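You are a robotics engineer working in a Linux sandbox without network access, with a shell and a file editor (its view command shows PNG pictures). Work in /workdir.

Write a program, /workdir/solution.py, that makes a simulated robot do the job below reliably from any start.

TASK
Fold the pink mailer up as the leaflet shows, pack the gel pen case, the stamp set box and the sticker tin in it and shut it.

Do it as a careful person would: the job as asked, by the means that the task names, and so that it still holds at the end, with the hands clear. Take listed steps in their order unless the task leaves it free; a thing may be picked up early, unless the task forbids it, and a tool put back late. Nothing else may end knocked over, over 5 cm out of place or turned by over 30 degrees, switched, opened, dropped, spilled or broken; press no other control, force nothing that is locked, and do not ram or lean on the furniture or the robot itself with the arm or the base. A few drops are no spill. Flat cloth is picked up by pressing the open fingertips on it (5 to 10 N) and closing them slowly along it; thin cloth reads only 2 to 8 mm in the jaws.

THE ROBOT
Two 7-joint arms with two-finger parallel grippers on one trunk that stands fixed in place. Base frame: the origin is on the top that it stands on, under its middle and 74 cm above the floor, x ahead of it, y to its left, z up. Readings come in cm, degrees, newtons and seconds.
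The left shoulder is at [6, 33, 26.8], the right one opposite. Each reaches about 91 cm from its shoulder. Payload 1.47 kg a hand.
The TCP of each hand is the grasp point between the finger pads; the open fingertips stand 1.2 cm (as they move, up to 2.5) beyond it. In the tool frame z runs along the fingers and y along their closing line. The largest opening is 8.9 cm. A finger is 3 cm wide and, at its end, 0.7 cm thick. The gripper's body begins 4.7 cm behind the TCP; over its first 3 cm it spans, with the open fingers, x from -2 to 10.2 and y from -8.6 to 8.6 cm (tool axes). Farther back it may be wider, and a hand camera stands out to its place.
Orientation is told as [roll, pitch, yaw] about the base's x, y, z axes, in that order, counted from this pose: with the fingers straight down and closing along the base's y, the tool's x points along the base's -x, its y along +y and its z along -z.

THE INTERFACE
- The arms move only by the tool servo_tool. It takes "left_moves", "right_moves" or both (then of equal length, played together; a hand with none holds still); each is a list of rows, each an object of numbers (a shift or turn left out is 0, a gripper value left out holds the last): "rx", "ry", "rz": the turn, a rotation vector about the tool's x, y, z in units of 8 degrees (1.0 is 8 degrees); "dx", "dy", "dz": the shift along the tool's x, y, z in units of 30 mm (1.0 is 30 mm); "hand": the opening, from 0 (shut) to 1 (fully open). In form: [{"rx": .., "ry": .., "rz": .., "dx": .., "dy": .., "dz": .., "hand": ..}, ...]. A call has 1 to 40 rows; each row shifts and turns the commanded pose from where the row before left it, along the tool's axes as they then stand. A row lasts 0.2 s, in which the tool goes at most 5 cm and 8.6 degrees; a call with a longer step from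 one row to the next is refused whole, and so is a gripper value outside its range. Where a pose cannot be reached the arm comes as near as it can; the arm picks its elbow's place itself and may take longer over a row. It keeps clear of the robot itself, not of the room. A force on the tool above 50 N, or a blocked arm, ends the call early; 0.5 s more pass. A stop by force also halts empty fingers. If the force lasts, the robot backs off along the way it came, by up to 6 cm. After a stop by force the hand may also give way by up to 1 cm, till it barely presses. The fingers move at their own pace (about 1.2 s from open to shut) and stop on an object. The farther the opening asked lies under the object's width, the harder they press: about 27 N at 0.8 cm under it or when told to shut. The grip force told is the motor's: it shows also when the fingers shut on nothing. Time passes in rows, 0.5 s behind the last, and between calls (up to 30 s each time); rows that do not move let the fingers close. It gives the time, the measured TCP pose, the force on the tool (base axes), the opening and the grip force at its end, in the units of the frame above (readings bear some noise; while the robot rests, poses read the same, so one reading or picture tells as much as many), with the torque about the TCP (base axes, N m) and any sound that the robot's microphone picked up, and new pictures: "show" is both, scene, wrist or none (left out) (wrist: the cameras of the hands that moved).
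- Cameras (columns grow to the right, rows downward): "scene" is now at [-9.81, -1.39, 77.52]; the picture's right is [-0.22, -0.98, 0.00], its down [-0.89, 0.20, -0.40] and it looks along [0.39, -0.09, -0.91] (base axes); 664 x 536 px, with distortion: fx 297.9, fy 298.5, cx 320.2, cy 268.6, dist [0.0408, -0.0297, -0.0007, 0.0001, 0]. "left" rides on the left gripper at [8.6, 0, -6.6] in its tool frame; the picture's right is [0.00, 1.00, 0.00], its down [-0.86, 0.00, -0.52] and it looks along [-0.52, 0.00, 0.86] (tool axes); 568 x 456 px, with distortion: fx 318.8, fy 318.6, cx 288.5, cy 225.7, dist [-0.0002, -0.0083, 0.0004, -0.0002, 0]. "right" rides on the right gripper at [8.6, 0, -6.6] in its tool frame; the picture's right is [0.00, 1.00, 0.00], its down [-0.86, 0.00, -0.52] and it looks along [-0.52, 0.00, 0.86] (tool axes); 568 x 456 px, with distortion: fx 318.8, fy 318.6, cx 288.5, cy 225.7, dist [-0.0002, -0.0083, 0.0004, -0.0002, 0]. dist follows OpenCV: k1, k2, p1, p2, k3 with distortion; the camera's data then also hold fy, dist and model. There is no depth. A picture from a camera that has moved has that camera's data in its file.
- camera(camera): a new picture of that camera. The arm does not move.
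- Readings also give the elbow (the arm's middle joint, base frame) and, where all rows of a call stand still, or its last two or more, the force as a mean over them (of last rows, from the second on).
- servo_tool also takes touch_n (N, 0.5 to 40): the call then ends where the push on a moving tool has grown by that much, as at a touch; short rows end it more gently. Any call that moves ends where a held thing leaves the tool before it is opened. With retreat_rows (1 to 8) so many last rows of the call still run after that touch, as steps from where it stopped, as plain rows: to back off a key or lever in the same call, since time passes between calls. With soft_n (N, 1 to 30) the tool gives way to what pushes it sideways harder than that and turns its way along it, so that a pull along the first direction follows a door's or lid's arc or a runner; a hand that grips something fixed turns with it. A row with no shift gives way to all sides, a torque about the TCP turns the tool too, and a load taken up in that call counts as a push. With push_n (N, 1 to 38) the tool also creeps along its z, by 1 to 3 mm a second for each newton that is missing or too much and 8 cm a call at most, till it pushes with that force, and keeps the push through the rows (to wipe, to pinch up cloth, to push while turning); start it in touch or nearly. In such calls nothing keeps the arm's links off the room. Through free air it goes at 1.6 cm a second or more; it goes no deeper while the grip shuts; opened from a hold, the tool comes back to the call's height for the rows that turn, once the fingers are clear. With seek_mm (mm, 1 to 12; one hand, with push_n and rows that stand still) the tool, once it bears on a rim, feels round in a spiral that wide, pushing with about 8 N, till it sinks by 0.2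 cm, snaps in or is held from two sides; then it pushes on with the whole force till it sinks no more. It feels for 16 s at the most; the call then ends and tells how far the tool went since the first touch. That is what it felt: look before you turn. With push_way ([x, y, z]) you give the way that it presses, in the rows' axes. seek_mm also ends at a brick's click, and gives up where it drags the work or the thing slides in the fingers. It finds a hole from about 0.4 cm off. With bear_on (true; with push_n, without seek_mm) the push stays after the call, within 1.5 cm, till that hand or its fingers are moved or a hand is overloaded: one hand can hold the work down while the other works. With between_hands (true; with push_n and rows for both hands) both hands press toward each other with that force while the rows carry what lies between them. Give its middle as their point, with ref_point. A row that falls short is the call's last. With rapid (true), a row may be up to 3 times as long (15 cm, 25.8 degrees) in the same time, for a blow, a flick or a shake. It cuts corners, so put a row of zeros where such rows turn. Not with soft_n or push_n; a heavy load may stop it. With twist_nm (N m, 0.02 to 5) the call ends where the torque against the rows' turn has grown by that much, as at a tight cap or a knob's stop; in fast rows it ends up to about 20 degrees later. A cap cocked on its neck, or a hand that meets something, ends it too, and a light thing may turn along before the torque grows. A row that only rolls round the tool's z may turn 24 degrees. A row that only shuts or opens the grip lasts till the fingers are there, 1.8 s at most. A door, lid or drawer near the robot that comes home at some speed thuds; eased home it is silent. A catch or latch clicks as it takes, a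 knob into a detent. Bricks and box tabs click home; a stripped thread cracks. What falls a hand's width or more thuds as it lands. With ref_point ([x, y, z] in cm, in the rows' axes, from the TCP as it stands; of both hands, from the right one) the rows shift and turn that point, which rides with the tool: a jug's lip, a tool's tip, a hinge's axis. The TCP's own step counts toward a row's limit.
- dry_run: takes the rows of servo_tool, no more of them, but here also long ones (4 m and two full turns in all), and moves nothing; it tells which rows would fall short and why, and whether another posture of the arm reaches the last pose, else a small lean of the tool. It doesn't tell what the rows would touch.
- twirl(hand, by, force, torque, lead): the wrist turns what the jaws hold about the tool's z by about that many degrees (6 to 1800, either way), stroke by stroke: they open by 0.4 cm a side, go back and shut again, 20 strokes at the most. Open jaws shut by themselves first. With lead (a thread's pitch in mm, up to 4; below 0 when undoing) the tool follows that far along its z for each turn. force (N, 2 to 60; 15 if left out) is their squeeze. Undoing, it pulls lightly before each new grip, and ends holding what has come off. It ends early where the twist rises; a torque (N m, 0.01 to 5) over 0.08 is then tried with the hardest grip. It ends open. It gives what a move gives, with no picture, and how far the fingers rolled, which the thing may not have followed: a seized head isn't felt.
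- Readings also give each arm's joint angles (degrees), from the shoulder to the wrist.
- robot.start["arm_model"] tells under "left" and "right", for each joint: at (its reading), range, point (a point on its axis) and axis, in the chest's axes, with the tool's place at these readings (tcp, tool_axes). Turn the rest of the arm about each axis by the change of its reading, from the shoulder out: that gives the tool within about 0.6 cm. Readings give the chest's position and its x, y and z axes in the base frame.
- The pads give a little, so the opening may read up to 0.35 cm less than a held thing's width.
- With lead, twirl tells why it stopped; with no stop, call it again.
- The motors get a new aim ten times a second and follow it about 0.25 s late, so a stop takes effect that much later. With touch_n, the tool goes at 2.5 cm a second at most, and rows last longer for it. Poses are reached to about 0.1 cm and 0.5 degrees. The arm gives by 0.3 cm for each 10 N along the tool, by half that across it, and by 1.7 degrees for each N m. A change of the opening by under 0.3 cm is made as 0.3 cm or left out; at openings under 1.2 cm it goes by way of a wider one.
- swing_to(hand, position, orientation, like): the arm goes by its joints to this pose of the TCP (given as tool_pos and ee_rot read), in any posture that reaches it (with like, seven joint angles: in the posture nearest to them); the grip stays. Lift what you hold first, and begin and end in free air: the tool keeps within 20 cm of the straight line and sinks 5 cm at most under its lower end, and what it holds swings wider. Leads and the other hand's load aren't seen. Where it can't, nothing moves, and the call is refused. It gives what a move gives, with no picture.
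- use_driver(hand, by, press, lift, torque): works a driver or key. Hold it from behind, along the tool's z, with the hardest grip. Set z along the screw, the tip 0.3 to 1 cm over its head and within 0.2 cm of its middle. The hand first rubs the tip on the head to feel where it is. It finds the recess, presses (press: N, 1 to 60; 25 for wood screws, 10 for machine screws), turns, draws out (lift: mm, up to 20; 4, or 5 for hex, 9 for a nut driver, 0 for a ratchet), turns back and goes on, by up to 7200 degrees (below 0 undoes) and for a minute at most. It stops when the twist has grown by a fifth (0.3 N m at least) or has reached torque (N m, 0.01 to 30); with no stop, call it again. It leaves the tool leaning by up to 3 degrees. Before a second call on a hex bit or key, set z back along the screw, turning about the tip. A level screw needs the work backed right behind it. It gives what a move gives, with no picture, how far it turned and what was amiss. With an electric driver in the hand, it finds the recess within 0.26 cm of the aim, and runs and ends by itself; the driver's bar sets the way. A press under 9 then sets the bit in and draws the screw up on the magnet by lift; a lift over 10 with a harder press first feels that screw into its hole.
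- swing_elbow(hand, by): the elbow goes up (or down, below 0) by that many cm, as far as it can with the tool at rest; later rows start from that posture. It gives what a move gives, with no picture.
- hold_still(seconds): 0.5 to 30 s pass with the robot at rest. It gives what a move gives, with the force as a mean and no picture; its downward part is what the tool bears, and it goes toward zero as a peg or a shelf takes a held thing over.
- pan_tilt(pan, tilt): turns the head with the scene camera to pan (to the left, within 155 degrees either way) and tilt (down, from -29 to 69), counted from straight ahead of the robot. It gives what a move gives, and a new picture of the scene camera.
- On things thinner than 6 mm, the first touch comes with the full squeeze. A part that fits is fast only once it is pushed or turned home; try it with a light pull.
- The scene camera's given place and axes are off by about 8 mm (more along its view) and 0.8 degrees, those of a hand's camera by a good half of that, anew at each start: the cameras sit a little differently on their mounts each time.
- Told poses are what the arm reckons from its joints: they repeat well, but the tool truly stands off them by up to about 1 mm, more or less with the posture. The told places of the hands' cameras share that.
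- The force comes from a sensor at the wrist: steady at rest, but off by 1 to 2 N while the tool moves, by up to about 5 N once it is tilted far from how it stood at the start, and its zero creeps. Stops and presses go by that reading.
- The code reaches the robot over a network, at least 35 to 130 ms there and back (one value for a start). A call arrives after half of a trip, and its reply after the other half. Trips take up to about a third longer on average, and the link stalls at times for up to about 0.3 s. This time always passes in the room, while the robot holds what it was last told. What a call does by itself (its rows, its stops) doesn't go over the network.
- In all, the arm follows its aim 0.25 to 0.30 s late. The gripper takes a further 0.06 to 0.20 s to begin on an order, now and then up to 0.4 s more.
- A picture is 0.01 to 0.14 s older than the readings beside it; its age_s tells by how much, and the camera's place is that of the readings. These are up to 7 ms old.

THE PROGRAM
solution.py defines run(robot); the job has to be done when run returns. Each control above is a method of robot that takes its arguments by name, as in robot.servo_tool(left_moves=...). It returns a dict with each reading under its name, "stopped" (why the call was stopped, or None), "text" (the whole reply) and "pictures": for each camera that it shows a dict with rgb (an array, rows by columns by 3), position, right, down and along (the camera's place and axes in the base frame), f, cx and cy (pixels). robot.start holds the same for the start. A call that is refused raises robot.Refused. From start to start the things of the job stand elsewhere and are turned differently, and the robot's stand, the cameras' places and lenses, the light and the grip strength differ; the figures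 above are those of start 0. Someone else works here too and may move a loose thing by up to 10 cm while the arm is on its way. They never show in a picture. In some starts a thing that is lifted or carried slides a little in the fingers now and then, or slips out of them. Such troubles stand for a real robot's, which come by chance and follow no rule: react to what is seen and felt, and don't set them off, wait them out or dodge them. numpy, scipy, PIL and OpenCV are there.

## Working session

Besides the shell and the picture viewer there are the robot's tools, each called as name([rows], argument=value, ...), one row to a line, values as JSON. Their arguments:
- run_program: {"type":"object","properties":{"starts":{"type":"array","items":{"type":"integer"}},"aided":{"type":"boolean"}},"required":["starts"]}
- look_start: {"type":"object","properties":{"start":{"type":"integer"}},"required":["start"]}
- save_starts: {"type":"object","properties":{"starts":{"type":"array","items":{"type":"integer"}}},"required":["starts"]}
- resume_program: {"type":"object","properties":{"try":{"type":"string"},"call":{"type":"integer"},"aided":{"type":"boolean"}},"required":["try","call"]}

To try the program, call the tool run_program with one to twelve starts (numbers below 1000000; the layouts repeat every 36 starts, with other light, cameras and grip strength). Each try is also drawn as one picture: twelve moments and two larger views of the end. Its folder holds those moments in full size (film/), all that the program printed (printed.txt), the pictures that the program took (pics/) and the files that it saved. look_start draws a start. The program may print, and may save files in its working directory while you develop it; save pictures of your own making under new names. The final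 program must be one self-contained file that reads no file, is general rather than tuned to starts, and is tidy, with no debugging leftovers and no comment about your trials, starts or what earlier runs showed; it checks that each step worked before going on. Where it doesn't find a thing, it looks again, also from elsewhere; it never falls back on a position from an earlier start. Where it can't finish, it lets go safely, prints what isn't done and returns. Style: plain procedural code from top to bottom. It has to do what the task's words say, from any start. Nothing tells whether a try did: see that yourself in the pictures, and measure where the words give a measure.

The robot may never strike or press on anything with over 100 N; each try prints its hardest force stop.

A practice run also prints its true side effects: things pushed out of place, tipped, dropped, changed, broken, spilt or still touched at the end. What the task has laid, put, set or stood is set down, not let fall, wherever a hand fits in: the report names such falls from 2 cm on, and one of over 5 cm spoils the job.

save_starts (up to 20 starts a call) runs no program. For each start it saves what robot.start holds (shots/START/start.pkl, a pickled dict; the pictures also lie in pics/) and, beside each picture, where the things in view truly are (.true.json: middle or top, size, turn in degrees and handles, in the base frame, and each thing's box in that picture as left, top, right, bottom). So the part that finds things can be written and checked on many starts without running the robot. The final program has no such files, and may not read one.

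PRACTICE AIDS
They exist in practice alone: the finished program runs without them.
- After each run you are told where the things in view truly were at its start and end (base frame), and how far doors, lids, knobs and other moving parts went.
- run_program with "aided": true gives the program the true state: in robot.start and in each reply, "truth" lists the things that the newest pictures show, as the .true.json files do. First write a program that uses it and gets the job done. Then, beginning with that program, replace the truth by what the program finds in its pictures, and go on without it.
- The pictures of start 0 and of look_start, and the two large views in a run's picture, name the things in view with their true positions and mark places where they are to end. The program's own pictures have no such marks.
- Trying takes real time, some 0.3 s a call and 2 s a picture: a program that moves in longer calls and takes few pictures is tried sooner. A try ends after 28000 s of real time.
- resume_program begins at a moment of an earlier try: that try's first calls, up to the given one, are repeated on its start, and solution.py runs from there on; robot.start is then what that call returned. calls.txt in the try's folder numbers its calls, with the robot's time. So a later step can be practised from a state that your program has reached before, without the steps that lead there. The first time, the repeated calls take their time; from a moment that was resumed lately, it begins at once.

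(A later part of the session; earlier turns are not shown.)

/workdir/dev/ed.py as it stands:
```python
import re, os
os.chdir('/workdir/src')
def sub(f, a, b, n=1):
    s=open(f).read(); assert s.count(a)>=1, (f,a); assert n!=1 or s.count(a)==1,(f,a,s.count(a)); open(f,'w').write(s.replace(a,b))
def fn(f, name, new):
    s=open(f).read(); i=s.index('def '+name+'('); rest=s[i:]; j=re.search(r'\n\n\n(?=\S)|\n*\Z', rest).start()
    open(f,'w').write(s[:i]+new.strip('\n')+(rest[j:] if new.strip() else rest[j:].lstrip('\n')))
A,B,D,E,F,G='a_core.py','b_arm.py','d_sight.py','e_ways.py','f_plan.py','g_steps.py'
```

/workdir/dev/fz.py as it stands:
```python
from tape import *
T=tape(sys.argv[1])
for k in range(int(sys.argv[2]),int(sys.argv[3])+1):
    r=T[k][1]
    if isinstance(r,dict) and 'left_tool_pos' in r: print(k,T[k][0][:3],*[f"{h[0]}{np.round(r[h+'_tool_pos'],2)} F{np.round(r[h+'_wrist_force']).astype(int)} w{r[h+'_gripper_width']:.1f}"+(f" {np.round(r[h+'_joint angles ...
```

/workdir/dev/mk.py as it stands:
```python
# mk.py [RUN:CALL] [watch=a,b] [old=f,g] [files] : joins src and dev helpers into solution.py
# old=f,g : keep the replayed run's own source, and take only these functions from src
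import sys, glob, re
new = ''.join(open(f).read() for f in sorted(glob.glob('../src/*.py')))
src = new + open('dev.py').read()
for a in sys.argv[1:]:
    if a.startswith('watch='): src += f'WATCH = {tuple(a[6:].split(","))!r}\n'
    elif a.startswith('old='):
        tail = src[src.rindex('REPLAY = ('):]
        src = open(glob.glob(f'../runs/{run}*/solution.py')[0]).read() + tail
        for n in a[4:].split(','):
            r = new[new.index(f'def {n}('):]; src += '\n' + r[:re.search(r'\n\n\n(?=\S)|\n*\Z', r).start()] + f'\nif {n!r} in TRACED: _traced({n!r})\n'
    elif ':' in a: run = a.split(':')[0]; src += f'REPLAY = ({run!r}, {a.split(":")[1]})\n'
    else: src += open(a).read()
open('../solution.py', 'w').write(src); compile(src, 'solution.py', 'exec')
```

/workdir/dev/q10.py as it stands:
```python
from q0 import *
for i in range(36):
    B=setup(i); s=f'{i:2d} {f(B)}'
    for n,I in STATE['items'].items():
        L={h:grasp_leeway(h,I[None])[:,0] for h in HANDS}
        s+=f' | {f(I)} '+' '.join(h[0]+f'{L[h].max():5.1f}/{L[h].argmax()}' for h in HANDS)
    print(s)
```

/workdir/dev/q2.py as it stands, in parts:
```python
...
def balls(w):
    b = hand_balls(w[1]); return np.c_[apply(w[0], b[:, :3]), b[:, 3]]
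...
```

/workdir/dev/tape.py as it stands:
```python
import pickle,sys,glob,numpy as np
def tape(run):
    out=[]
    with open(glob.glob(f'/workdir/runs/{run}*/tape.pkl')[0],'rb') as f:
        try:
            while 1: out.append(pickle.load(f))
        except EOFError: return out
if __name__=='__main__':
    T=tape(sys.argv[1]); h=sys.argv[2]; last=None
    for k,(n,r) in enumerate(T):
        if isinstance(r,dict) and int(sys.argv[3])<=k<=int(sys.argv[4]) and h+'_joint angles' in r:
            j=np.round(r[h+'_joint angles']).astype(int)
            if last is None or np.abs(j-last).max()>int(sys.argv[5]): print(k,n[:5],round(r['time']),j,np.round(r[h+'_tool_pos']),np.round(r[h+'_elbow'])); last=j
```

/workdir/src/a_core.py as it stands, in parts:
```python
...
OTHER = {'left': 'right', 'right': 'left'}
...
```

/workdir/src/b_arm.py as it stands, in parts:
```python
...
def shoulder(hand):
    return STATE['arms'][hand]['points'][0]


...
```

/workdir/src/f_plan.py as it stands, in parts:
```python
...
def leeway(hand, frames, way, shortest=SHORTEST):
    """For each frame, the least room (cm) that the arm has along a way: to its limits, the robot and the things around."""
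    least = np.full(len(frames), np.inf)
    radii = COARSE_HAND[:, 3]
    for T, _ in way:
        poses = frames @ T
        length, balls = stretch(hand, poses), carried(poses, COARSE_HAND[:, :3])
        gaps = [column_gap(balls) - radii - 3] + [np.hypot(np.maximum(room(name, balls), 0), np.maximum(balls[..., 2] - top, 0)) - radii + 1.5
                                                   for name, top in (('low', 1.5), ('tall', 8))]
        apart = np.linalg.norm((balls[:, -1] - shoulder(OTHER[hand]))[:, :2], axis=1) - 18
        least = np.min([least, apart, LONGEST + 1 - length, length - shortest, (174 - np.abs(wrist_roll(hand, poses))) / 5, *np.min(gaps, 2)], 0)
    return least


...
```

```bash
cd /workdir/dev; sed -n '/pack_item gel/,/== shut/p' ../runs/091_start21/log.txt | cut -c1-170; python3 fz.py 091_start21 166 186
```

```text
[304s c167] == pack_item gel pen case
[304s c167]   with right 4 -2.3
[312s c168]   cross low 0 5.6
[318s c169] short: right 5.0 [ 40.9  -9.2  45.2 142.5  17.5  25.9 -13.5] ['right hand out of reach, approached as far as the arm can: row 24 (row 24: the arm would meet t
[318s c169]   cross high
[320s c170] short: right 13.4 [ 43.8 -21.1  39.  129.   20.7  49.8 -15.4] ['right hand out of reach, approached as far as the arm can: row 6 (row 6: the arm would meet th
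[320s c171] swing refused right it found no way there; nothing moved
[328s c172]   with right 1 -2.6
[328s c172]   cross low 0 20.1
[337s c173] short: right 9.4 [  45.4   12.    39.9  115.3   -9.4   55.6 -165.7] ['right hand out of reach, approached as far as the arm can: row 36 (row 36: the arm would
[337s c173]   cross high
[338s c174] short: right 9.7 [  45.    11.1   40.1  114.7   -8.6   56.9 -166.2] ['right hand out of reach, approached as far as the arm can: row 1 (row 1: the arm would m
[338s c174] no posture right [ 5.6 17.6 29. ]
[339s c175] short: right 109.2 [  45.1   11.1   40.1  114.6   -8.6   56.9 -166.2] ['right hand out of reach, approached as far as the arm can: row 1 (row 1: the arm would
[343s c177]   with left 2 -3.4
[343s c177]   cross low 0 22.4
[352s c179]   item fit 0.57 off 0.6 true at (-0.1 -0.1 z1.5 y1 t0)
[352s c179]   item fit 0.75 off 0.8 true at (-0.1 -0.1 z1.4 y0 t0)
[352s c179]   item fit 0.65 off 0.4 true at (-0.2 0.0 z1.4 y0 t0)
[355s c181]   item fit 0.53 off 0.0 true at (-0.1 -0.1 z1.5 y1 t0)
[355s c181]   item not seen 0.05
[355s c181]   item fit 0.7 off 0.0 true at (-0.2 0.0 z1.4 y-0 t0)
[355s c181]   free spot 0.0 0.0
[362s c186]   cross low 1 4.1
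[375s c189]   put True 3.92 [-0.  0.  5.]
[378s c191]   cross low 0 3.4
[380s c193] look l ok 0.78 moved(0.8 -0.1 0) | true (-0.4 0.2 z0.2 y-0 t0) rt=84 ri=95
[380s c193]   item fit 0.74 off 0.4 true at (-0.0 -0.2 z1.1 y-0 t0)
[380s c193]   in box [ 0.7  0.4 89.9]
[380s c193] == pack_item stamp set box
[380s c193]   with right 4 0.1
[388s c194]   cross low 0 19.3
[396s c196]   item fit 0.72 off 0.3 true at (-0.1 0.2 z1.4 y0 t0)
[396s c196]   item fit 0.59 off 0.4 true at (-0.2 0.3 z1.5 y1 t0)
[398s c198]   item fit 0.68 off 0.0 true at (-0.1 0.2 z1.4 y0 t0)
[398s c198]   item fit 0.64 off 0.0 true at (-0.2 0.3 z1.5 y1 t0)
[398s c198]   free spot 0.0 0.0
[405s c203]   cross low 1 3.6
[416s c206]   put True 4.8 [ 0.  0. -1.]
[419s c208]   cross low 0 2.6
[421s c210] look r ok 0.77 moved(-0.8 -0.1 0) | true (0.4 0.3 z0.2 y-0 t0) rt=84 ri=95
[421s c210]   item fit 0.69 off 0.3 true at (-0.3 0.1 z2.8 y1 t0)
[421s c210]   in box [ 1.3  0.1 88.6]
[421s c210] == pack_item sticker tin
[421s c210]   with right 0 3.3
[421s c210]   cross low 0 6.8
[427s c212]   item fit 0.72 off 0.1 true at (-0.1 0.3 z1.4 y0 t0)
[429s c214]   item fit 0.65 off 0.1 true at (-0.2 0.3 z1.4 y0 t0)
[429s c214]   free spot 0.0 0.0
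[436s c219]   cross low 0 3.3
[445s c222]   put True 4.48 [ 0.  0. -0.]
[448s c224]   cross low 0 2.2
[449s c226] look r ok 0.76 moved(-0.0 0.5 -0) | true (0.1 -0.3 z0.2 y-0 t0) rt=84
[449s c226]   item fit 0.76 off 0.1 true at (-0.3 0.1 z4.4 y0 t0)
[449s c226]   in box [ 0.2 -0.5 89.7]
[449s c226] == shut right
166 ser l[ 37.49 -10.67  24.18] F[1 0 1] w0.0 r[ 32.64 -38.27   4.79] F[0 0 0] w2.4
167 ser l[ 37.48 -10.68  24.18] F[1 0 1] w0.0 r[ 32.57 -38.24  12.71] F[0 0 0] w2.4
168 ser l[37.85 65.95 34.58] F[0 0 0] w0.0 r[ 32.61 -38.22  12.74] F[0 0 0] w2.4
169 ser l[37.91 65.89 34.58] F[ 0 -1  0] w0.0 r[ 9.49 13.16 16.26] F[0 0 0] w6.2
170 ser l[37.91 65.89 34.59] F[ 0 -1  0] w0.0 r[ 7.84 13.69 29.03] F[0 0 0] w6.2
172 ser l[37.92 65.89 34.58] F[ 0 -1  0] w0.0 r[ 37.9  -66.04  34.28] F[0 0 0] w0.0
173 ser l[37.9  65.91 34.58] F[ 0 -1  0] w0.0 r[12.   16.81 17.03] F[0 0 0] w6.2
174 ser l[37.91 65.9  34.58] F[ 0 -1  0] w0.0 r[12.04 16.78 17.96] F[0 0 0] w6.2
175 ser l[37.91 65.91 34.58] F[ 0 -1  0] w0.0 r[12.04 16.79 17.96] F[0 0 0] w4.2
176 swi l[37.9  65.91 34.57] F[ 0 -1  0] w0.0 r[ 37.98 -66.03  34.43] F[0 0 0] w4.2
177 ser l[37.89 65.92 34.57] F[ 0 -1  0] w0.0 r[ 38.   -65.99  34.43] F[0 0 0] w4.2
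178 ser l[ 5.69 16.83 16.33] F[-1 -1  0] w6.2 r[ 37.99 -65.99  34.44] F[0 0 0] w4.2
180 ser l[ 5.87 16.84  7.45] F[-2  0  0] w6.2 r[ 37.99 -65.99  34.43] F[0 0 0] w4.2
182 ser l[ 5.89 16.85  5.41] F[-2 -1  0] w6.2 r[ 37.99 -66.    34.43] F[0 0 0] w4.2
183 ser l[ 5.93 16.91  3.4 ] F[-2 -1  0] w6.2 r[ 37.99 -66.    34.43] F[0 0 0] w4.2
184 ser l[ 5.88 16.71  3.72] F[-2 -1  0] w4.0 r[ 37.99 -66.    34.43] F[0 0 0] w4.2
185 ser l[ 5.88 16.71  3.73] F[-2  0  1] w3.9 r[ 37.99 -66.    34.43] F[0 0 0] w4.2
186 ser l[ 5.88 16.74 13.11] F[-2  0  0] w3.9 r[ 37.99 -66.    34.43] F[0 0 0] w4.2
```

View /workdir/runs/091_start21/film.png

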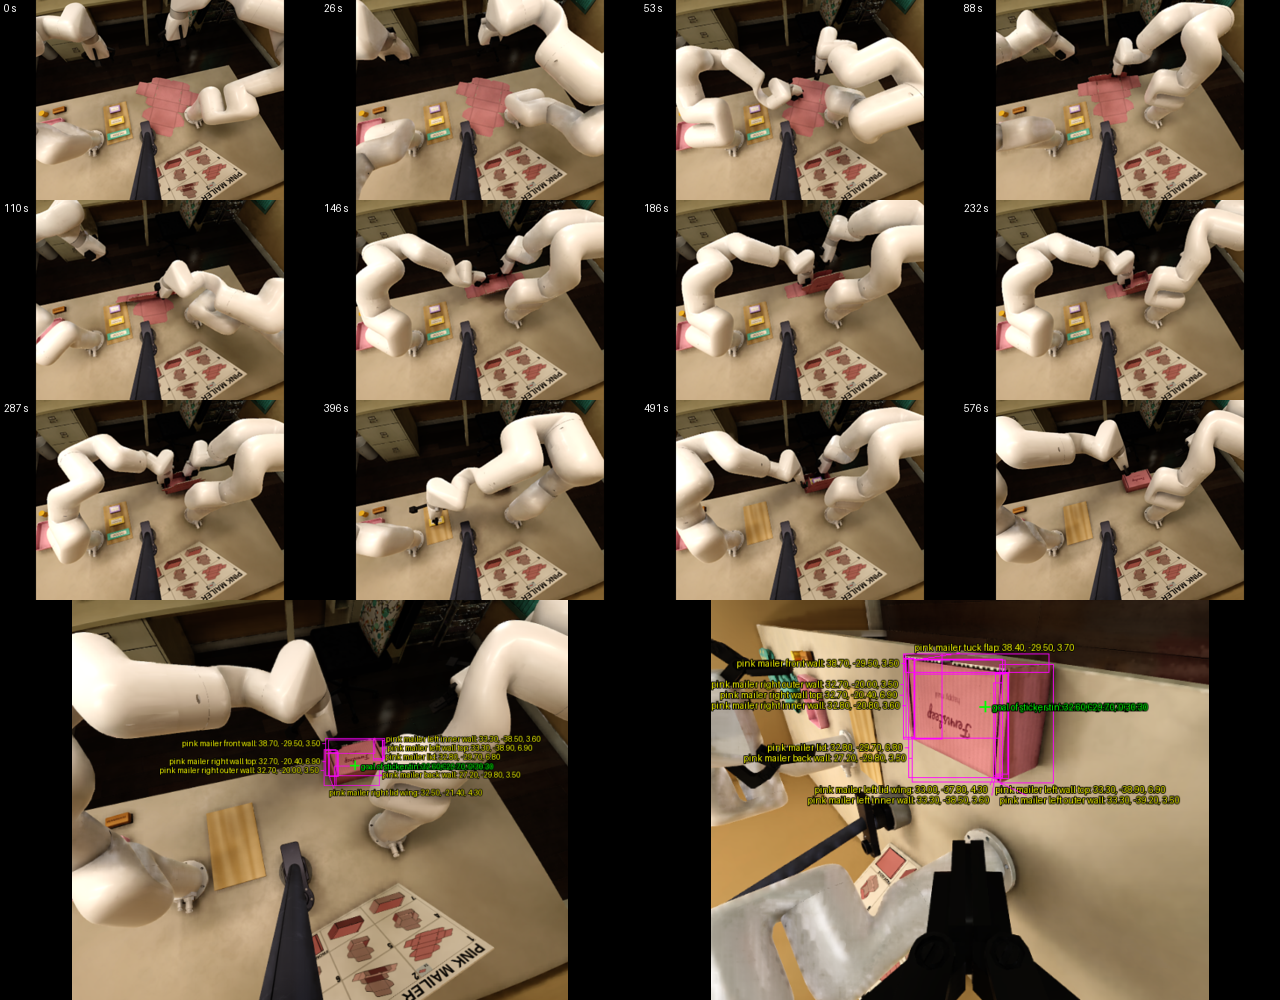

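```bash
cd /workdir/dev; cat > /tmp/e.py <<'E'
exec(open('/workdir/dev/ed.py').read())
sub(F,"apart = np.linalg.norm((balls[:, -1] - shoulder(OTHER[hand]))[:, :2], axis=1) - 18","apart = np.min(np.linalg.norm((balls - shoulder(OTHER[hand]))[..., :2], axis=-1) - 9.7 - 1.6 * radii, 1)")
E
python3 /tmp/e.py;  python3 q10.py | grep -E "^ ?(4|9|13|19|20|21|22|26|27|30) "; python3 mk.py
```

```text
 4 ( 26 -30   4) | ( 18  19  37) l  1.1/5 r  0.9/5 | ( 24  12  37) l  3.2/0 r  3.2/0 | ( 28   5  37) l  3.2/0 r  3.2/0
 9 ( 40 -24   7) | ( 18  20  -2) l  2.0/5 r -0.2/5 | ( 17  11  -2) l  3.2/0 r  3.2/0 | ( 17   3  -2) l  3.2/0 r  3.2/0
13 ( 20 -22  -2) | ( 11  14  97) l -1.0/2 r  1.1/1 | ( 19  15  97) l  2.2/2 r  3.2/1 | ( 28  16  97) l  3.2/0 r  3.2/0
19 ( 44 -57  -3) | ( 35 -27 -117) l  3.0/2 r  3.2/0 | ( 27 -23 -117) l  3.2/1 r  3.0/2 | ( 20 -19 -117) l  0.7/1 r  0.5/2
20 ( 30 -26  22) | ( 24  30  -2) l -0.8/3 r -0.6/0 | ( 23  21  -2) l  2.5/3 r  2.6/0 | ( 23  13  -2) l  3.2/0 r  3.2/0
21 ( 26 -21 -28) | (  6  17  91) l -2.4/4 r -2.9/1 | ( 14  18  91) l  0.6/4 r -0.9/4 | ( 23  18  91) l  3.0/2 r  3.2/0
22 ( 24 -16  31) | ( 26  13 -168) l  3.2/0 r  3.2/0 | ( 24  22 -168) l  3.0/2 r  3.2/1 | ( 23  30 -168) l  0.1/4 r -1.5/1
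26 ( 28 -27  39) | ( 24  16 167) l  3.2/0 r  3.2/0 | ( 26  24 167) l  1.1/1 r  3.2/1 | ( 28  32 167) l  1.0/1 r -0.0/1
27 ( 33 -27  -8) | ( 26  15 -86) l  3.2/0 r  3.2/0 | ( 17  14 -86) l  1.7/3 r  2.3/5 | (  8  13 -86) l -0.9/0 r  1.0/5
30 ( 35 -51 -31) | ( 18 -22 -175) l -1.5/4 r  0.7/4 | ( 17 -13 -175) l  3.2/0 r  3.0/2 | ( 16  -5 -175) l  3.2/0 r  3.2/0
```

run_program(starts=[31,32,33,34,35,19], aided=true)

```text
start 31: the program ran to its end; ended at 512 s after 269 calls; force stops 0; side effects: none; picture: runs/092_start31/film.png
truly, at the start (base frame, cm): pink mailer middle [34.3, -25.3, 0.2], turned 60.0 degrees; gel pen case middle [27.1, 26.0, 1.4], turned 12.0 degrees; pink mailer inside top [33.9, -25.1, 0.3], turned 60.0 degrees; stamp set box middle [28.9, 17.7, 1.5], turned 12.0 degrees; sticker tin middle [30.6, 9.4, 1.4], turned 12.0 degrees; order board middle [28.9, 17.7, 0.3], turned 12.0 degrees; pink mailer front wall middle [42.1, -29.9, 0.2], turned to 0.0 degrees (shut 90.0, open 0.0); pink mailer right inner wall middle [44.4, -7.8, 0.2], turned to 0.0 degrees (shut 90.0, open 0.0); pink mailer right front ear middle [47.9, -19.6, 0.2], turned to -0.0 degrees (shut 90.0, open 0.0); pink mailer left front ear middle [36.1, -40.0, 0.2], turned to -0.0 degrees (shut 90.0, open 0.0); pink mailer right outer wall middle [40.8, -14.1, 0.2], turned to -0.0 degrees (shut 90.0, open 0.0); pink mailer left outer wall middle [27.8, -36.5, 0.2], turned to -0.0 degrees (shut 90.0, open 0.0); pink mailer right wall top middle [42.6, -10.9, 0.2], turned to 0.0 degrees (shut 90.0, open 0.0); pink mailer back wall middle [26.4, -20.7, 0.2], turned to -0.0 degrees (shut 90.0, open 0.0); pink mailer left wall top middle [25.9, -39.7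, 0.2], turned to 0.0 degrees (shut 90.0, open 0.0); pink mailer right back ear middle [32.4, -10.6, 0.2], turned to 0.0 degrees (shut 90.0, open 0.0)
truly, at the end (base frame, cm): pink mailer middle [42.9, -23.4, 0.2], turned 84.0 degrees; gel pen case middle [44.1, -23.7, 1.1], turned 84.0 degrees; pink mailer inside top [42.5, -23.4, 0.3], turned 84.0 degrees; stamp set box middle [43.4, -23.4, 2.8], turned 85.0 degrees; sticker tin middle [43.0, -23.4, 4.4], turned 84.0 degrees; pink mailer right wall top middle [43.8, -14.2, 6.9], turned to 88.6 degrees (shut 90.0, open 0.0); pink mailer right lid wing middle [43.5, -15.2, 4.3], turned to 96.6 degrees (shut 90.0, open 0.0); pink mailer right outer wall middle [43.8, -13.8, 3.5], turned to 89.6 degrees (shut 90.0, open 0.0); pink mailer right inner wall middle [43.8, -14.5, 3.6], turned to 90.8 degrees (shut 90.0, open 0.0); pink mailer lid middle [42.7, -23.4, 6.8], turned to 91.4 degrees (shut 90.0, open 0.0); pink mailer tuck flap middle [48.3, -23.9, 3.7], turned to 88.2 degrees (shut 90.0, open 0.0); pink mailer back wall middle [37.1, -22.8, 3.5], turned to 89.6 degrees (shut 90.0, open 0.0); pink mailer front wall middle [48.6, -24.0, 3.5], turned to 90.3 degrees (shut 90.0, open 0.0); pink mailer left wall top middle [42.0, -32.6, 6.9], turned to 81.7 degrees (shut 90.0, open 0.0); pink mailer left outer wall middle [41.9, -32.9, 3.5], turned to 89.6 degrees (shut 90.0, open 0.0); pink mailer left lid wing middle [41.9, -31.4, 4.3], turned to 98.2 degrees (shut 90.0, open 0.0)
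truly, parts that move: pink mailer front wall turns from 90 (shut) to 0 (open) degrees: 0 at the start, -43.3 to 91.1 on the way, 90.3 at the end; pink mailer right inner wall turns from 90 (shut) to 0 (open) degrees: 0 at the start, 0 to 108.2 on the way, 90.8 at the end; pink mailer right front ear turns from 90 (shut) to 0 (open) degrees: -0 at the start, -0 to 164.5 on the way, 89.5 at the end; pink mailer left front ear turns from 90 (shut) to 0 (open) degrees: -0 at the start, -0 to 155.7 on the way, 89.5 at the end; pink mailer right outer wall turns from 90 (shut) to 0 (open) degrees: -0 at the start, -0.6 to 90.4 on the way, 89.6 at the end; pink mailer left outer wall turns from 90 (shut) to 0 (open) degrees: -0 at the start, -1.6 to 90.3 on the way, 89.6 at the end; pink mailer right wall top turns from 90 (shut) to 0 (open) degrees: 0 at the start, 0 to 89.2 on the way, 88.6 at the end; pink mailer back wall turns from 90 (shut) to 0 (open) degrees: -0 at the start, -0 to 137.1 on the way, 89.6 at the end
Done: the mailer is folded, packed and shut.

start 32: the program ran to its end; ended at 532 s after 280 calls; force stops 0; side effects: none; picture: runs/092_start32/film.png
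truly, at the start (base frame, cm): pink mailer middle [39.6, -24.5, 0.2], turned 89.0 degrees; gel pen case middle [22.2, -2.8, 1.4], turned -179.0 degrees; pink mailer inside top [39.2, -24.5, 0.3], turned 89.0 degrees; stamp set box middle [22.0, 5.7, 1.5], turned -179.0 degrees; sticker tin middle [21.8, 14.2, 1.4], turned -179.0 degrees; pink mailer left front ear middle [48.2, -36.6, 0.2], turned to -0.0 degrees (shut 90.0, open 0.0); pink mailer front wall middle [48.6, -24.8, 0.2], turned to -0.0 degrees (shut 90.0, open 0.0); pink mailer left outer wall middle [39.3, -37.5, 0.2], turned to -0.0 degrees (shut 90.0, open 0.0); pink mailer left wall top middle [39.2, -41.2, 0.2], turned to 0.0 degrees (shut 90.0, open 0.0); pink mailer left inner wall middle [39.1, -44.8, 0.2], turned to 0.0 degrees (shut 90.0, open 0.0); pink mailer left back ear middle [30.3, -36.1, 0.2], turned to 0.0 degrees (shut 90.0, open 0.0); pink mailer right front ear middle [48.8, -13.0, 0.2], turned to -0.0 degrees (shut 90.0, open 0.0); pink mailer back wall middle [30.5, -24.3, 0.2], turned to -0.0 degrees (shut 90.0, open 0.0); pink mailer right inner wall middle [40.1, -4.3, 0.2], turned to 0.0 degrees (shut 90.0, open 0.0); pink mailer right wall top middle [40.0, -7.9, 0.2], turned to 0.0 degrees (shut 90.0, open 0.0); pink mailer right outer wall middle [39.9, -11.6, 0.2], turned to -0.0 degrees (shut 90.0, open 0.0)
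truly, at the end (base frame, cm): pink mailer middle [41.4, -26.0, 0.2], turned 88.0 degrees; gel pen case middle [42.5, -26.0, 1.1], turned -92.0 degrees; pink mailer inside top [41.0, -25.9, 0.3], turned 88.0 degrees; stamp set box middle [41.9, -26.1, 2.8], turned -91.0 degrees; sticker tin middle [41.3, -26.2, 4.4], turned -91.0 degrees; pink mailer right wall top middle [41.7, -16.7, 6.9], turned to 88.8 degrees (shut 90.0, open 0.0); pink mailer right lid wing middle [41.5, -17.8, 4.2], turned to 97.6 degrees (shut 90.0, open 0.0); pink mailer right outer wall middle [41.7, -16.4, 3.5], turned to 89.6 degrees (shut 90.0, open 0.0); pink mailer right inner wall middle [41.7, -17.1, 3.6], turned to 90.6 degrees (shut 90.0, open 0.0); pink mailer lid middle [41.3, -26.0, 6.7], turned to 91.5 degrees (shut 90.0, open 0.0); pink mailer back wall middle [35.7, -25.8, 3.5], turned to 90.3 degrees (shut 90.0, open 0.0); pink mailer tuck flap middle [46.8, -26.2, 3.5], turned to 88.1 degrees (shut 90.0, open 0.0); pink mailer front wall middle [47.1, -26.2, 3.5], turned to 90.1 degrees (shut 90.0, open 0.0); pink mailer left wall top middle [41.0, -35.2, 6.9], turned to 86.0 degrees (shut 90.0, open 0.0); pink mailer left outer wall middle [41.0, -35.6, 3.5], turned to 89.6 degrees (shut 90.0, open 0.0); pink mailer left lid wing middle [40.9, -34.0, 4.2], turned to 98.2 degrees (shut 90.0, open 0.0)
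truly, parts that move: pink mailer left front ear turns from 90 (shut) to 0 (open) degrees: -0 at the start, -0 to 153.3 on the way, 89.5 at the end; pink mailer front wall turns from 90 (shut) to 0 (open) degrees: -0 at the start, -42.2 to 91 on the way, 90.1 at the end; pink mailer left outer wall turns from 90 (shut) to 0 (open) degrees: -0 at the start, -1.3 to 90.3 on the way, 89.6 at the end; pink mailer left wall top turns from 90 (shut) to 0 (open) degrees: 0 at the start, 0 to 87.8 on the way, 86 at the end; pink mailer left inner wall turns from 90 (shut) to 0 (open) degrees: 0 at the start, 0 to 108.5 on the way, 93.4 at the end; pink mailer left back ear turns from 90 (shut) to 0 (open) degrees: 0 at the start, -0.3 to 163.3 on the way, 89.5 at the end; pink mailer right front ear turns from 90 (shut) to 0 (open) degrees: -0 at the start, -0 to 165 on the way, 89.5 at the end; pink mailer back wall turns from 90 (shut) to 0 (open) degrees: -0 at the start, -0 to 136.6 on the way, 90.3 at the end
Done: the mailer is folded, packed and shut.

start 33: the program ran to its end; ended at 513 s after 285 calls; force stops 0; side effects: none; picture: runs/092_start33/film.png
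truly, at the start (base frame, cm): pink mailer middle [25.3, -24.3, 0.2], turned 54.0 degrees; gel pen case middle [25.0, 10.6, 1.4], turned 163.0 degrees; pink mailer inside top [25.0, -24.0, 0.3], turned 54.0 degrees; stamp set box middle [27.6, 18.7, 1.5], turned 163.0 degrees; sticker tin middle [30.1, 26.8, 1.4], turned 163.0 degrees; order board middle [27.6, 18.7, 0.3], turned 163.0 degrees; pink mailer right outer wall middle [32.8, -13.7, 0.2], turned to -0.0 degrees (shut 90.0, open 0.0); pink mailer right wall top middle [35.0, -10.7, 0.2], turned to 0.0 degrees (shut 90.0, open 0.0); pink mailer right front ear middle [39.5, -19.9, 0.2], turned to -0.0 degrees (shut 90.0, open 0.0); pink mailer right inner wall middle [37.1, -7.8, 0.2], turned to 0.0 degrees (shut 90.0, open 0.0); pink mailer right back ear middle [24.9, -9.4, 0.2], turned to 0.0 degrees (shut 90.0, open 0.0); pink mailer front wall middle [32.7, -29.5, 0.2], turned to 0.0 degrees (shut 90.0, open 0.0); pink mailer back wall middle [17.9, -19.0, 0.2], turned to -0.0 degrees (shut 90.0, open 0.0); pink mailer right lid wing middle [17.0, -4.9, 0.2], turned to 0.0 degrees (shut 90.0, open 0.0); pink mailer lid middle [10.6, -13.8, 0.2], turned to -0.0 degrees (shut 90.0, open 0.0); pink mailer left front ear middle [25.7, -39.1, 0.2], turned to -0.0 degrees (shut 90.0, open 0.0)
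truly, at the end (base frame, cm): pink mailer middle [41.0, -22.5, 0.2], turned 90.0 degrees; pink mailer inside top [40.6, -22.5, 0.3], turned 90.0 degrees; stamp set box middle [41.4, -22.3, 2.8], turned -90.0 degrees; sticker tin middle [40.8, -22.4, 4.4], turned -90.0 degrees; pink mailer right wall top middle [40.9, -13.2, 6.9], turned to 90.0 degrees (shut 90.0, open 0.0); pink mailer right lid wing middle [40.7, -14.3, 4.2], turned to 96.8 degrees (shut 90.0, open 0.0); pink mailer right outer wall middle [40.9, -12.9, 3.5], turned to 89.6 degrees (shut 90.0, open 0.0); pink mailer right inner wall middle [40.9, -13.6, 3.6], turned to 89.4 degrees (shut 90.0, open 0.0); pink mailer lid middle [40.8, -22.5, 6.7], turned to 91.5 degrees (shut 90.0, open 0.0); pink mailer tuck flap middle [46.4, -22.5, 3.6], turned to 88.1 degrees (shut 90.0, open 0.0); pink mailer back wall middle [35.2, -22.5, 3.5], turned to 90.0 degrees (shut 90.0, open 0.0); pink mailer front wall middle [46.7, -22.5, 3.5], turned to 90.4 degrees (shut 90.0, open 0.0); pink mailer left wall top middle [41.0, -31.8, 6.9], turned to 85.3 degrees (shut 90.0, open 0.0); pink mailer left outer wall middle [41.0, -32.1, 3.5], turned to 89.6 degrees (shut 90.0, open 0.0); pink mailer left lid wing middle [40.8, -30.5, 4.3], turned to 99.0 degrees (shut 90.0, open 0.0); pink mailer left inner wall middle [41.0, -31.4, 3.6], turned to 94.0 degrees (shut 90.0, open 0.0)
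truly, parts that move: pink mailer right outer wall turns from 90 (shut) to 0 (open) degrees: -0 at the start, -0.8 to 90.4 on the way, 89.6 at the end; pink mailer right wall top turns from 90 (shut) to 0 (open) degrees: 0 at the start, 0 to 91.3 on the way, 90 at the end; pink mailer right front ear turns from 90 (shut) to 0 (open) degrees: -0 at the start, -0 to 163.9 on the way, 89.5 at the end; pink mailer right inner wall turns from 90 (shut) to 0 (open) degrees: 0 at the start, 0 to 108.4 on the way, 89.4 at the end; pink mailer right back ear turns from 90 (shut) to 0 (open) degrees: 0 at the start, 0 to 159.6 on the way, 89.5 at the end; pink mailer front wall turns from 90 (shut) to 0 (open) degrees: 0 at the start, -41.5 to 91.1 on the way, 90.4 at the end; pink mailer back wall turns from 90 (shut) to 0 (open) degrees: -0 at the start, -0 to 136.6 on the way, 90 at the end; pink mailer right lid wing turns from 90 (shut) to 0 (open) degrees: 0 at the start, 0 to 166 on the way, 96.8 at the end
Done: the mailer is folded, packed and shut.

start 34: the program ran to its end; ended at 525 s after 273 calls; force stops 0; side effects: none; picture: runs/092_start34/film.png
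truly, at the start (base frame, cm): pink mailer middle [29.5, -20.0, 0.2], turned 65.0 degrees; gel pen case middle [31.5, 32.4, 1.4], turned -9.0 degrees; pink mailer inside top [29.2, -19.8, 0.3], turned 65.0 degrees; stamp set box middle [30.2, 24.0, 1.5], turned -9.0 degrees; sticker tin middle [28.9, 15.5, 1.4], turned -9.0 degrees; pink mailer right front ear middle [42.6, -13.0, 0.2], turned to -0.0 degrees (shut 90.0, open 0.0); pink mailer front wall middle [37.8, -23.8, 0.2], turned to 0.0 degrees (shut 90.0, open 0.0); pink mailer right outer wall middle [34.9, -8.2, 0.2], turned to -0.0 degrees (shut 90.0, open 0.0); pink mailer right wall top middle [36.5, -4.9, 0.2], turned to 0.0 degrees (shut 90.0, open 0.0); pink mailer right inner wall middle [38.0, -1.6, 0.2], turned to 0.0 degrees (shut 90.0, open 0.0); pink mailer right back ear middle [26.3, -5.5, 0.2], turned to 0.0 degrees (shut 90.0, open 0.0); order board middle [30.2, 24.0, 0.3], turned -9.0 degrees; pink mailer left front ear middle [32.8, -34.4, 0.2], turned to -0.0 degrees (shut 90.0, open 0.0); pink mailer back wall middle [21.3, -16.2, 0.2], turned to -0.0 degrees (shut 90.0, open 0.0); pink mailer left outer wall middle [24.1, -31.8, 0.2], turned to -0.0 degrees (shut 90.0, open 0.0); pink mailer right lid wing middle [17.7, -2.5, 0.2], turned to 0.0 degrees (shut 90.0, open 0.0)
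truly, at the end (base frame, cm): pink mailer middle [38.3, -24.4, 0.2], turned 88.0 degrees; gel pen case middle [39.3, -24.2, 1.1], turned -92.0 degrees; pink mailer inside top [37.9, -24.4, 0.3], turned 88.0 degrees; stamp set box middle [38.7, -24.4, 2.8], turned -92.0 degrees; sticker tin middle [38.1, -24.7, 4.4], turned -93.0 degrees; pink mailer right wall top middle [38.6, -15.1, 6.8], turned to 91.3 degrees (shut 90.0, open 0.0); pink mailer right lid wing middle [38.4, -16.2, 4.3], turned to 95.1 degrees (shut 90.0, open 0.0); pink mailer right outer wall middle [38.6, -14.8, 3.5], turned to 89.6 degrees (shut 90.0, open 0.0); pink mailer lid middle [38.0, -24.4, 6.8], turned to 91.0 degrees (shut 90.0, open 0.0); pink mailer right inner wall middle [38.6, -15.5, 3.5], turned to 88.1 degrees (shut 90.0, open 0.0); pink mailer tuck flap middle [43.6, -24.6, 3.8], turned to 88.6 degrees (shut 90.0, open 0.0); pink mailer back wall middle [32.5, -24.2, 3.5], turned to 89.5 degrees (shut 90.0, open 0.0); pink mailer front wall middle [44.0, -24.6, 3.5], turned to 90.2 degrees (shut 90.0, open 0.0); pink mailer left wall top middle [37.9, -33.6, 6.9], turned to 83.3 degrees (shut 90.0, open 0.0); pink mailer left outer wall middle [37.9, -34.0, 3.5], turned to 89.6 degrees (shut 90.0, open 0.0); pink mailer left lid wing middle [37.7, -32.5, 4.3], turned to 96.9 degrees (shut 90.0, open 0.0)
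truly, parts that move: pink mailer right front ear turns from 90 (shut) to 0 (open) degrees: -0 at the start, -0 to 165.5 on the way, 89.5 at the end; pink mailer front wall turns from 90 (shut) to 0 (open) degrees: 0 at the start, -41.7 to 91.1 on the way, 90.2 at the end; pink mailer right outer wall turns from 90 (shut) to 0 (open) degrees: -0 at the start, -0.9 to 90.4 on the way, 89.6 at the end; pink mailer right wall top turns from 90 (shut) to 0 (open) degrees: 0 at the start, 0 to 93.1 on the way, 91.3 at the end; pink mailer right inner wall turns from 90 (shut) to 0 (open) degrees: 0 at the start, 0 to 109.1 on the way, 88.1 at the end; pink mailer right back ear turns from 90 (shut) to 0 (open) degrees: 0 at the start, 0 to 159.7 on the way, 89.5 at the end; pink mailer left front ear turns from 90 (shut) to 0 (open) degrees: -0 at the start, -0 to 157.3 on the way, 89.5 at the end; pink mailer back wall turns from 90 (shut) to 0 (open) degrees: -0 at the start, -0 to 136.7 on the way, 89.5 at the end
Done: the mailer is folded, packed and shut.

start 35: the program ran to its end; ended at 530 s after 285 calls; force stops 0; side effects: none; picture: runs/092_start35/film.png
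truly, at the start (base frame, cm): pink mailer middle [24.8, -29.5, 0.2], turned 105.0 degrees; gel pen case middle [30.4, 24.0, 1.4], turned -26.0 degrees; pink mailer inside top [24.4, -29.6, 0.3], turned 105.0 degrees; stamp set box middle [26.8, 16.3, 1.5], turned -26.0 degrees; sticker tin middle [23.1, 8.6, 1.4], turned -26.0 degrees; pink mailer left front ear middle [36.4, -38.6, 0.2], turned to -0.0 degrees (shut 90.0, open 0.0); pink mailer front wall middle [33.5, -27.2, 0.2], turned to 0.0 degrees (shut 90.0, open 0.0); pink mailer left outer wall middle [28.1, -42.0, 0.2], turned to -0.0 degrees (shut 90.0, open 0.0); pink mailer left wall top middle [29.0, -45.6, 0.2], turned to 0.0 degrees (shut 90.0, open 0.0); pink mailer left inner wall middle [29.9, -49.1, 0.2], turned to 0.0 degrees (shut 90.0, open 0.0); pink mailer right front ear middle [30.4, -15.8, 0.2], turned to -0.0 degrees (shut 90.0, open 0.0); order board middle [26.8, 16.3, 0.3], turned -26.0 degrees; pink mailer left back ear middle [19.1, -43.2, 0.2], turned to 0.0 degrees (shut 90.0, open 0.0); pink mailer right outer wall middle [21.5, -17.0, 0.2], turned to -0.0 degrees (shut 90.0, open 0.0); pink mailer back wall middle [15.9, -31.8, 0.2], turned to -0.0 degrees (shut 90.0, open 0.0); pink mailer right inner wall middle [19.6, -9.9, 0.2], turned to 0.0 degrees (shut 90.0, open 0.0)
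truly, at the end (base frame, cm): pink mailer middle [37.7, -26.1, 0.2], turned 87.0 degrees; gel pen case middle [38.9, -26.2, 1.1], turned 87.0 degrees; stamp set box middle [38.2, -25.7, 2.8], turned 88.0 degrees; sticker tin middle [37.9, -26.0, 4.4], turned 88.0 degrees; pink mailer right wall top middle [38.1, -16.8, 6.9], turned to 90.2 degrees (shut 90.0, open 0.0); pink mailer right lid wing middle [37.8, -17.9, 4.3], turned to 96.6 degrees (shut 90.0, open 0.0); pink mailer lid middle [37.5, -26.1, 6.7], turned to 91.5 degrees (shut 90.0, open 0.0); pink mailer right outer wall middle [38.1, -16.5, 3.5], turned to 89.6 degrees (shut 90.0, open 0.0); pink mailer right inner wall middle [38.1, -17.2, 3.6], turned to 89.2 degrees (shut 90.0, open 0.0); pink mailer left wall top middle [37.3, -35.3, 6.9], turned to 87.2 degrees (shut 90.0, open 0.0); pink mailer tuck flap middle [43.1, -26.3, 3.6], turned to 88.1 degrees (shut 90.0, open 0.0); pink mailer back wall middle [31.9, -25.8, 3.5], turned to 89.8 degrees (shut 90.0, open 0.0); pink mailer front wall middle [43.4, -26.3, 3.5], turned to 90.1 degrees (shut 90.0, open 0.0); pink mailer left outer wall middle [37.2, -35.7, 3.5], turned to 89.6 degrees (shut 90.0, open 0.0); pink mailer left lid wing middle [37.1, -34.2, 4.3], turned to 97.4 degrees (shut 90.0, open 0.0); pink mailer left inner wall middle [37.3, -35.0, 3.6], turned to 92.2 degrees (shut 90.0, open 0.0)
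truly, parts that move: pink mailer left front ear turns from 90 (shut) to 0 (open) degrees: -0 at the start, -0 to 157.7 on the way, 89.5 at the end; pink mailer front wall turns from 90 (shut) to 0 (open) degrees: 0 at the start, -42.8 to 90.9 on the way, 90.1 at the end; pink mailer left outer wall turns from 90 (shut) to 0 (open) degrees: -0 at the start, -1.3 to 90.3 on the way, 89.6 at the end; pink mailer left wall top turns from 90 (shut) to 0 (open) degrees: 0 at the start, 0 to 90.1 on the way, 87.2 at the end; pink mailer left inner wall turns from 90 (shut) to 0 (open) degrees: 0 at the start, 0 to 105.5 on the way, 92.2 at the end; pink mailer right front ear turns from 90 (shut) to 0 (open) degrees: -0 at the start, -0 to 165 on the way, 89.5 at the end; pink mailer left back ear turns from 90 (shut) to 0 (open) degrees: 0 at the start, -0.7 to 159.8 on the way, 89.5 at the end; pink mailer right outer wall turns from 90 (shut) to 0 (open) degrees: -0 at the start, -1.4 to 90.4 on the way, 89.6 at the end
Done: the mailer is folded, packed and shut.

start 19: the program ran to its end; ended at 556 s after 302 calls; force stops 0; side effects: none; picture: runs/092_start19/film.png
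truly, at the start (base frame, cm): pink mailer middle [43.7, -56.6, 0.2], turned 87.0 degrees; gel pen case middle [34.6, -27.1, 1.4], turned -117.0 degrees; pink mailer inside top [43.3, -56.6, 0.3], turned 87.0 degrees; stamp set box middle [27.0, -23.3, 1.5], turned -117.0 degrees; sticker tin middle [19.5, -19.4, 1.4], turned -117.0 degrees; burnisher middle [51.5, 9.0, 1.2], turned 94.0 degrees; caddy middle [36.5, 13.0, 1.8], turned 90.0 degrees; pink mailer back wall middle [34.6, -56.2, 0.2], turned to -0.0 degrees (shut 90.0, open 0.0); pink mailer right back ear middle [35.3, -44.4, 0.2], turned to 0.0 degrees (shut 90.0, open 0.0); pink mailer right outer wall middle [44.3, -43.7, 0.2], turned to -0.0 degrees (shut 90.0, open 0.0); pink mailer lid middle [25.6, -55.8, 0.2], turned to -0.0 degrees (shut 90.0, open 0.0); pink mailer front wall middle [52.7, -57.0, 0.2], turned to 0.0 degrees (shut 90.0, open 0.0); pink mailer right wall top middle [44.4, -40.0, 0.2], turned to 0.0 degrees (shut 90.0, open 0.0); pink mailer right lid wing middle [26.1, -44.8, 0.2], turned to 0.0 degrees (shut 90.0, open 0.0); pink mailer left back ear middle [34.2, -68.0, 0.2], turned to 0.0 degrees (shut 90.0, open 0.0); pink mailer right front ear middle [53.2, -45.2, 0.2], turned to -0.0 degrees (shut 90.0, open 0.0)
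truly, at the end (base frame, cm): pink mailer middle [51.1, -11.9, 0.2], turned 113.0 degrees; gel pen case middle [52.0, -11.4, 1.1], turned 113.0 degrees; stamp set box middle [51.6, -11.7, 2.8], turned 113.0 degrees; sticker tin middle [51.0, -11.6, 4.4], turned 113.0 degrees; pink mailer right wall top middle [47.4, -3.3, 6.9], turned to 88.7 degrees (shut 90.0, open 0.0); pink mailer right lid wing middle [47.6, -4.4, 4.3], turned to 95.9 degrees (shut 90.0, open 0.0); pink mailer lid middle [50.9, -11.9, 6.7], turned to 91.5 degrees (shut 90.0, open 0.0); pink mailer right outer wall middle [47.3, -3.0, 3.5], turned to 89.6 degrees (shut 90.0, open 0.0); pink mailer right inner wall middle [47.6, -3.7, 3.6], turned to 90.7 degrees (shut 90.0, open 0.0); pink mailer left wall top middle [54.7, -20.4, 6.9], turned to 83.9 degrees (shut 90.0, open 0.0); pink mailer tuck flap middle [56.0, -9.7, 3.6], turned to 88.1 degrees (shut 90.0, open 0.0); pink mailer front wall middle [56.3, -9.6, 3.5], turned to 90.3 degrees (shut 90.0, open 0.0); pink mailer back wall middle [45.8, -14.1, 3.5], turned to 89.8 degrees (shut 90.0, open 0.0); pink mailer left outer wall middle [54.8, -20.7, 3.5], turned to 89.6 degrees (shut 90.0, open 0.0); pink mailer left lid wing middle [54.0, -19.4, 4.3], turned to 98.2 degrees (shut 90.0, open 0.0); pink mailer left inner wall middle [54.6, -20.0, 3.6], turned to 95.5 degrees (shut 90.0, open 0.0)
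truly, parts that move: pink mailer back wall turns from 90 (shut) to 0 (open) degrees: -0 at the start, -0 to 137.3 on the way, 89.8 at the end; pink mailer right back ear turns from 90 (shut) to 0 (open) degrees: 0 at the start, 0 to 159.8 on the way, 89.5 at the end; pink mailer right outer wall turns from 90 (shut) to 0 (open) degrees: -0 at the start, -24.6 to 90.4 on the way, 89.6 at the end; pink mailer lid turns from 90 (shut) to 0 (open) degrees: -0 at the start, -39 to 91.5 on the way, 91.5 at the end; pink mailer front wall turns from 90 (shut) to 0 (open) degrees: 0 at the start, -42.9 to 91.1 on the way, 90.3 at the end; pink mailer right wall top turns from 90 (shut) to 0 (open) degrees: 0 at the start, 0 to 90 on the way, 88.7 at the end; pink mailer right lid wing turns from 90 (shut) to 0 (open) degrees: 0 at the start, 0 to 166.9 on the way, 95.9 at the end; pink mailer left back ear turns from 90 (shut) to 0 (open) degrees: 0 at the start, -0.4 to 158.9 on the way, 89.5 at the end
Done: the mailer is folded, packed and shut.
```

```bash
cd /workdir/dev; python3 sm.py 092
```

```text
# 092_start19 [553s c300] Done: the mailer is folded, packed and shut.
   [17s c9] lead right 108 [([ 43., -58.,  -3.]), ([ 43., -50.,  -3.])] ((1.1), (21.3))
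   [34s c18] lead right 25 [([ 44., -53.,  -1.]), ([ 45., -50.,  -1.])] ((0.4), (19.0))
   [42s c26] stopped: stopped in row 3 (right hand): the held thing left the tool
   [44s c28] look r ok 0.96 moved(-0.3 -1.6 1) | true (-0.0 0.3 z0.2 y0 t0)
   [44s c28] lead right 21 [([ 45., -52.,  -0.]), ([ 45., -50.,  -0.])] ((0.4), (18.4))
   [60s c34] look r ok 0.95 moved(-0.2 -0.4 0) | true (-0.0 0.5 z0.2 y-0 t0)
      pressed 10 11 0.07 1.12 (-0.2 0.1 z0.2 y0 t0)
   [348s c200]   item not seen 0.18
   [370s c212] look r ok 0.64 moved(0.1 -0.2 0) | true (0.2 0.3 z0.2 y-0 t0) rt=84 ri=95
   [553s c300] stopped: stopped in row 3 (left hand): the held thing left the tool
# 092_start31 [508s c267] Done: the mailer is folded, packed and shut.
   [36s c17] look l ok 0.97 moved(0.2 0.4 -0) | true (0.7 0.0 z0.2 y0 t0)
      pressed 10 12 0.08 0.95 (-0.2 0.1 z0.2 y-0 t0)
   [304s c164]   item not seen 0.19
# 092_start32 [527s c278] Done: the mailer is folded, packed and shut.
      pressed 10 10 0.06 0.87 (-0.0 0.1 z0.2 y0 t0)
   [321s c173]   item not seen 0.09
   [349s c189]   pick failed [1. 0. 0.]
   [356s c195]   item not seen 0.27
# 092_start33 [509s c283] Done: the mailer is folded, packed and shut.
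      pressed 10 13 0.06 1.12 (-0.2 0.2 z0.2 y-0 t0)
   [317s c181]   item not seen 0.42
   [319s c183]   item not seen 0.13
# 092_start34 [521s c271] Done: the mailer is folded, packed and shut.
      pressed 10 11 -0.0 1.09 (0.0 0.1 z0.2 y0 t0)
   [302s c167]   item not seen 0.21
# 092_start35 [528s c283] Done: the mailer is folded, packed and shut.
   [46s c21] look r ok 0.95 moved(0.8 -0.5 -0) | true (-0.1 0.5 z0.2 y0 t0)
   [50s c23] look r ok 0.95 moved(-0.6 0.4 0) | true (0.5 0.1 z0.2 y0 t0)
      pressed 12 10 -0.01 1.0 (0.0 -0.1 z0.2 y-0 t0)
   [322s c179]   item not seen 0.03
   [528s c283] stopped: stopped in row 3 (left hand): the held thing left the tool
```

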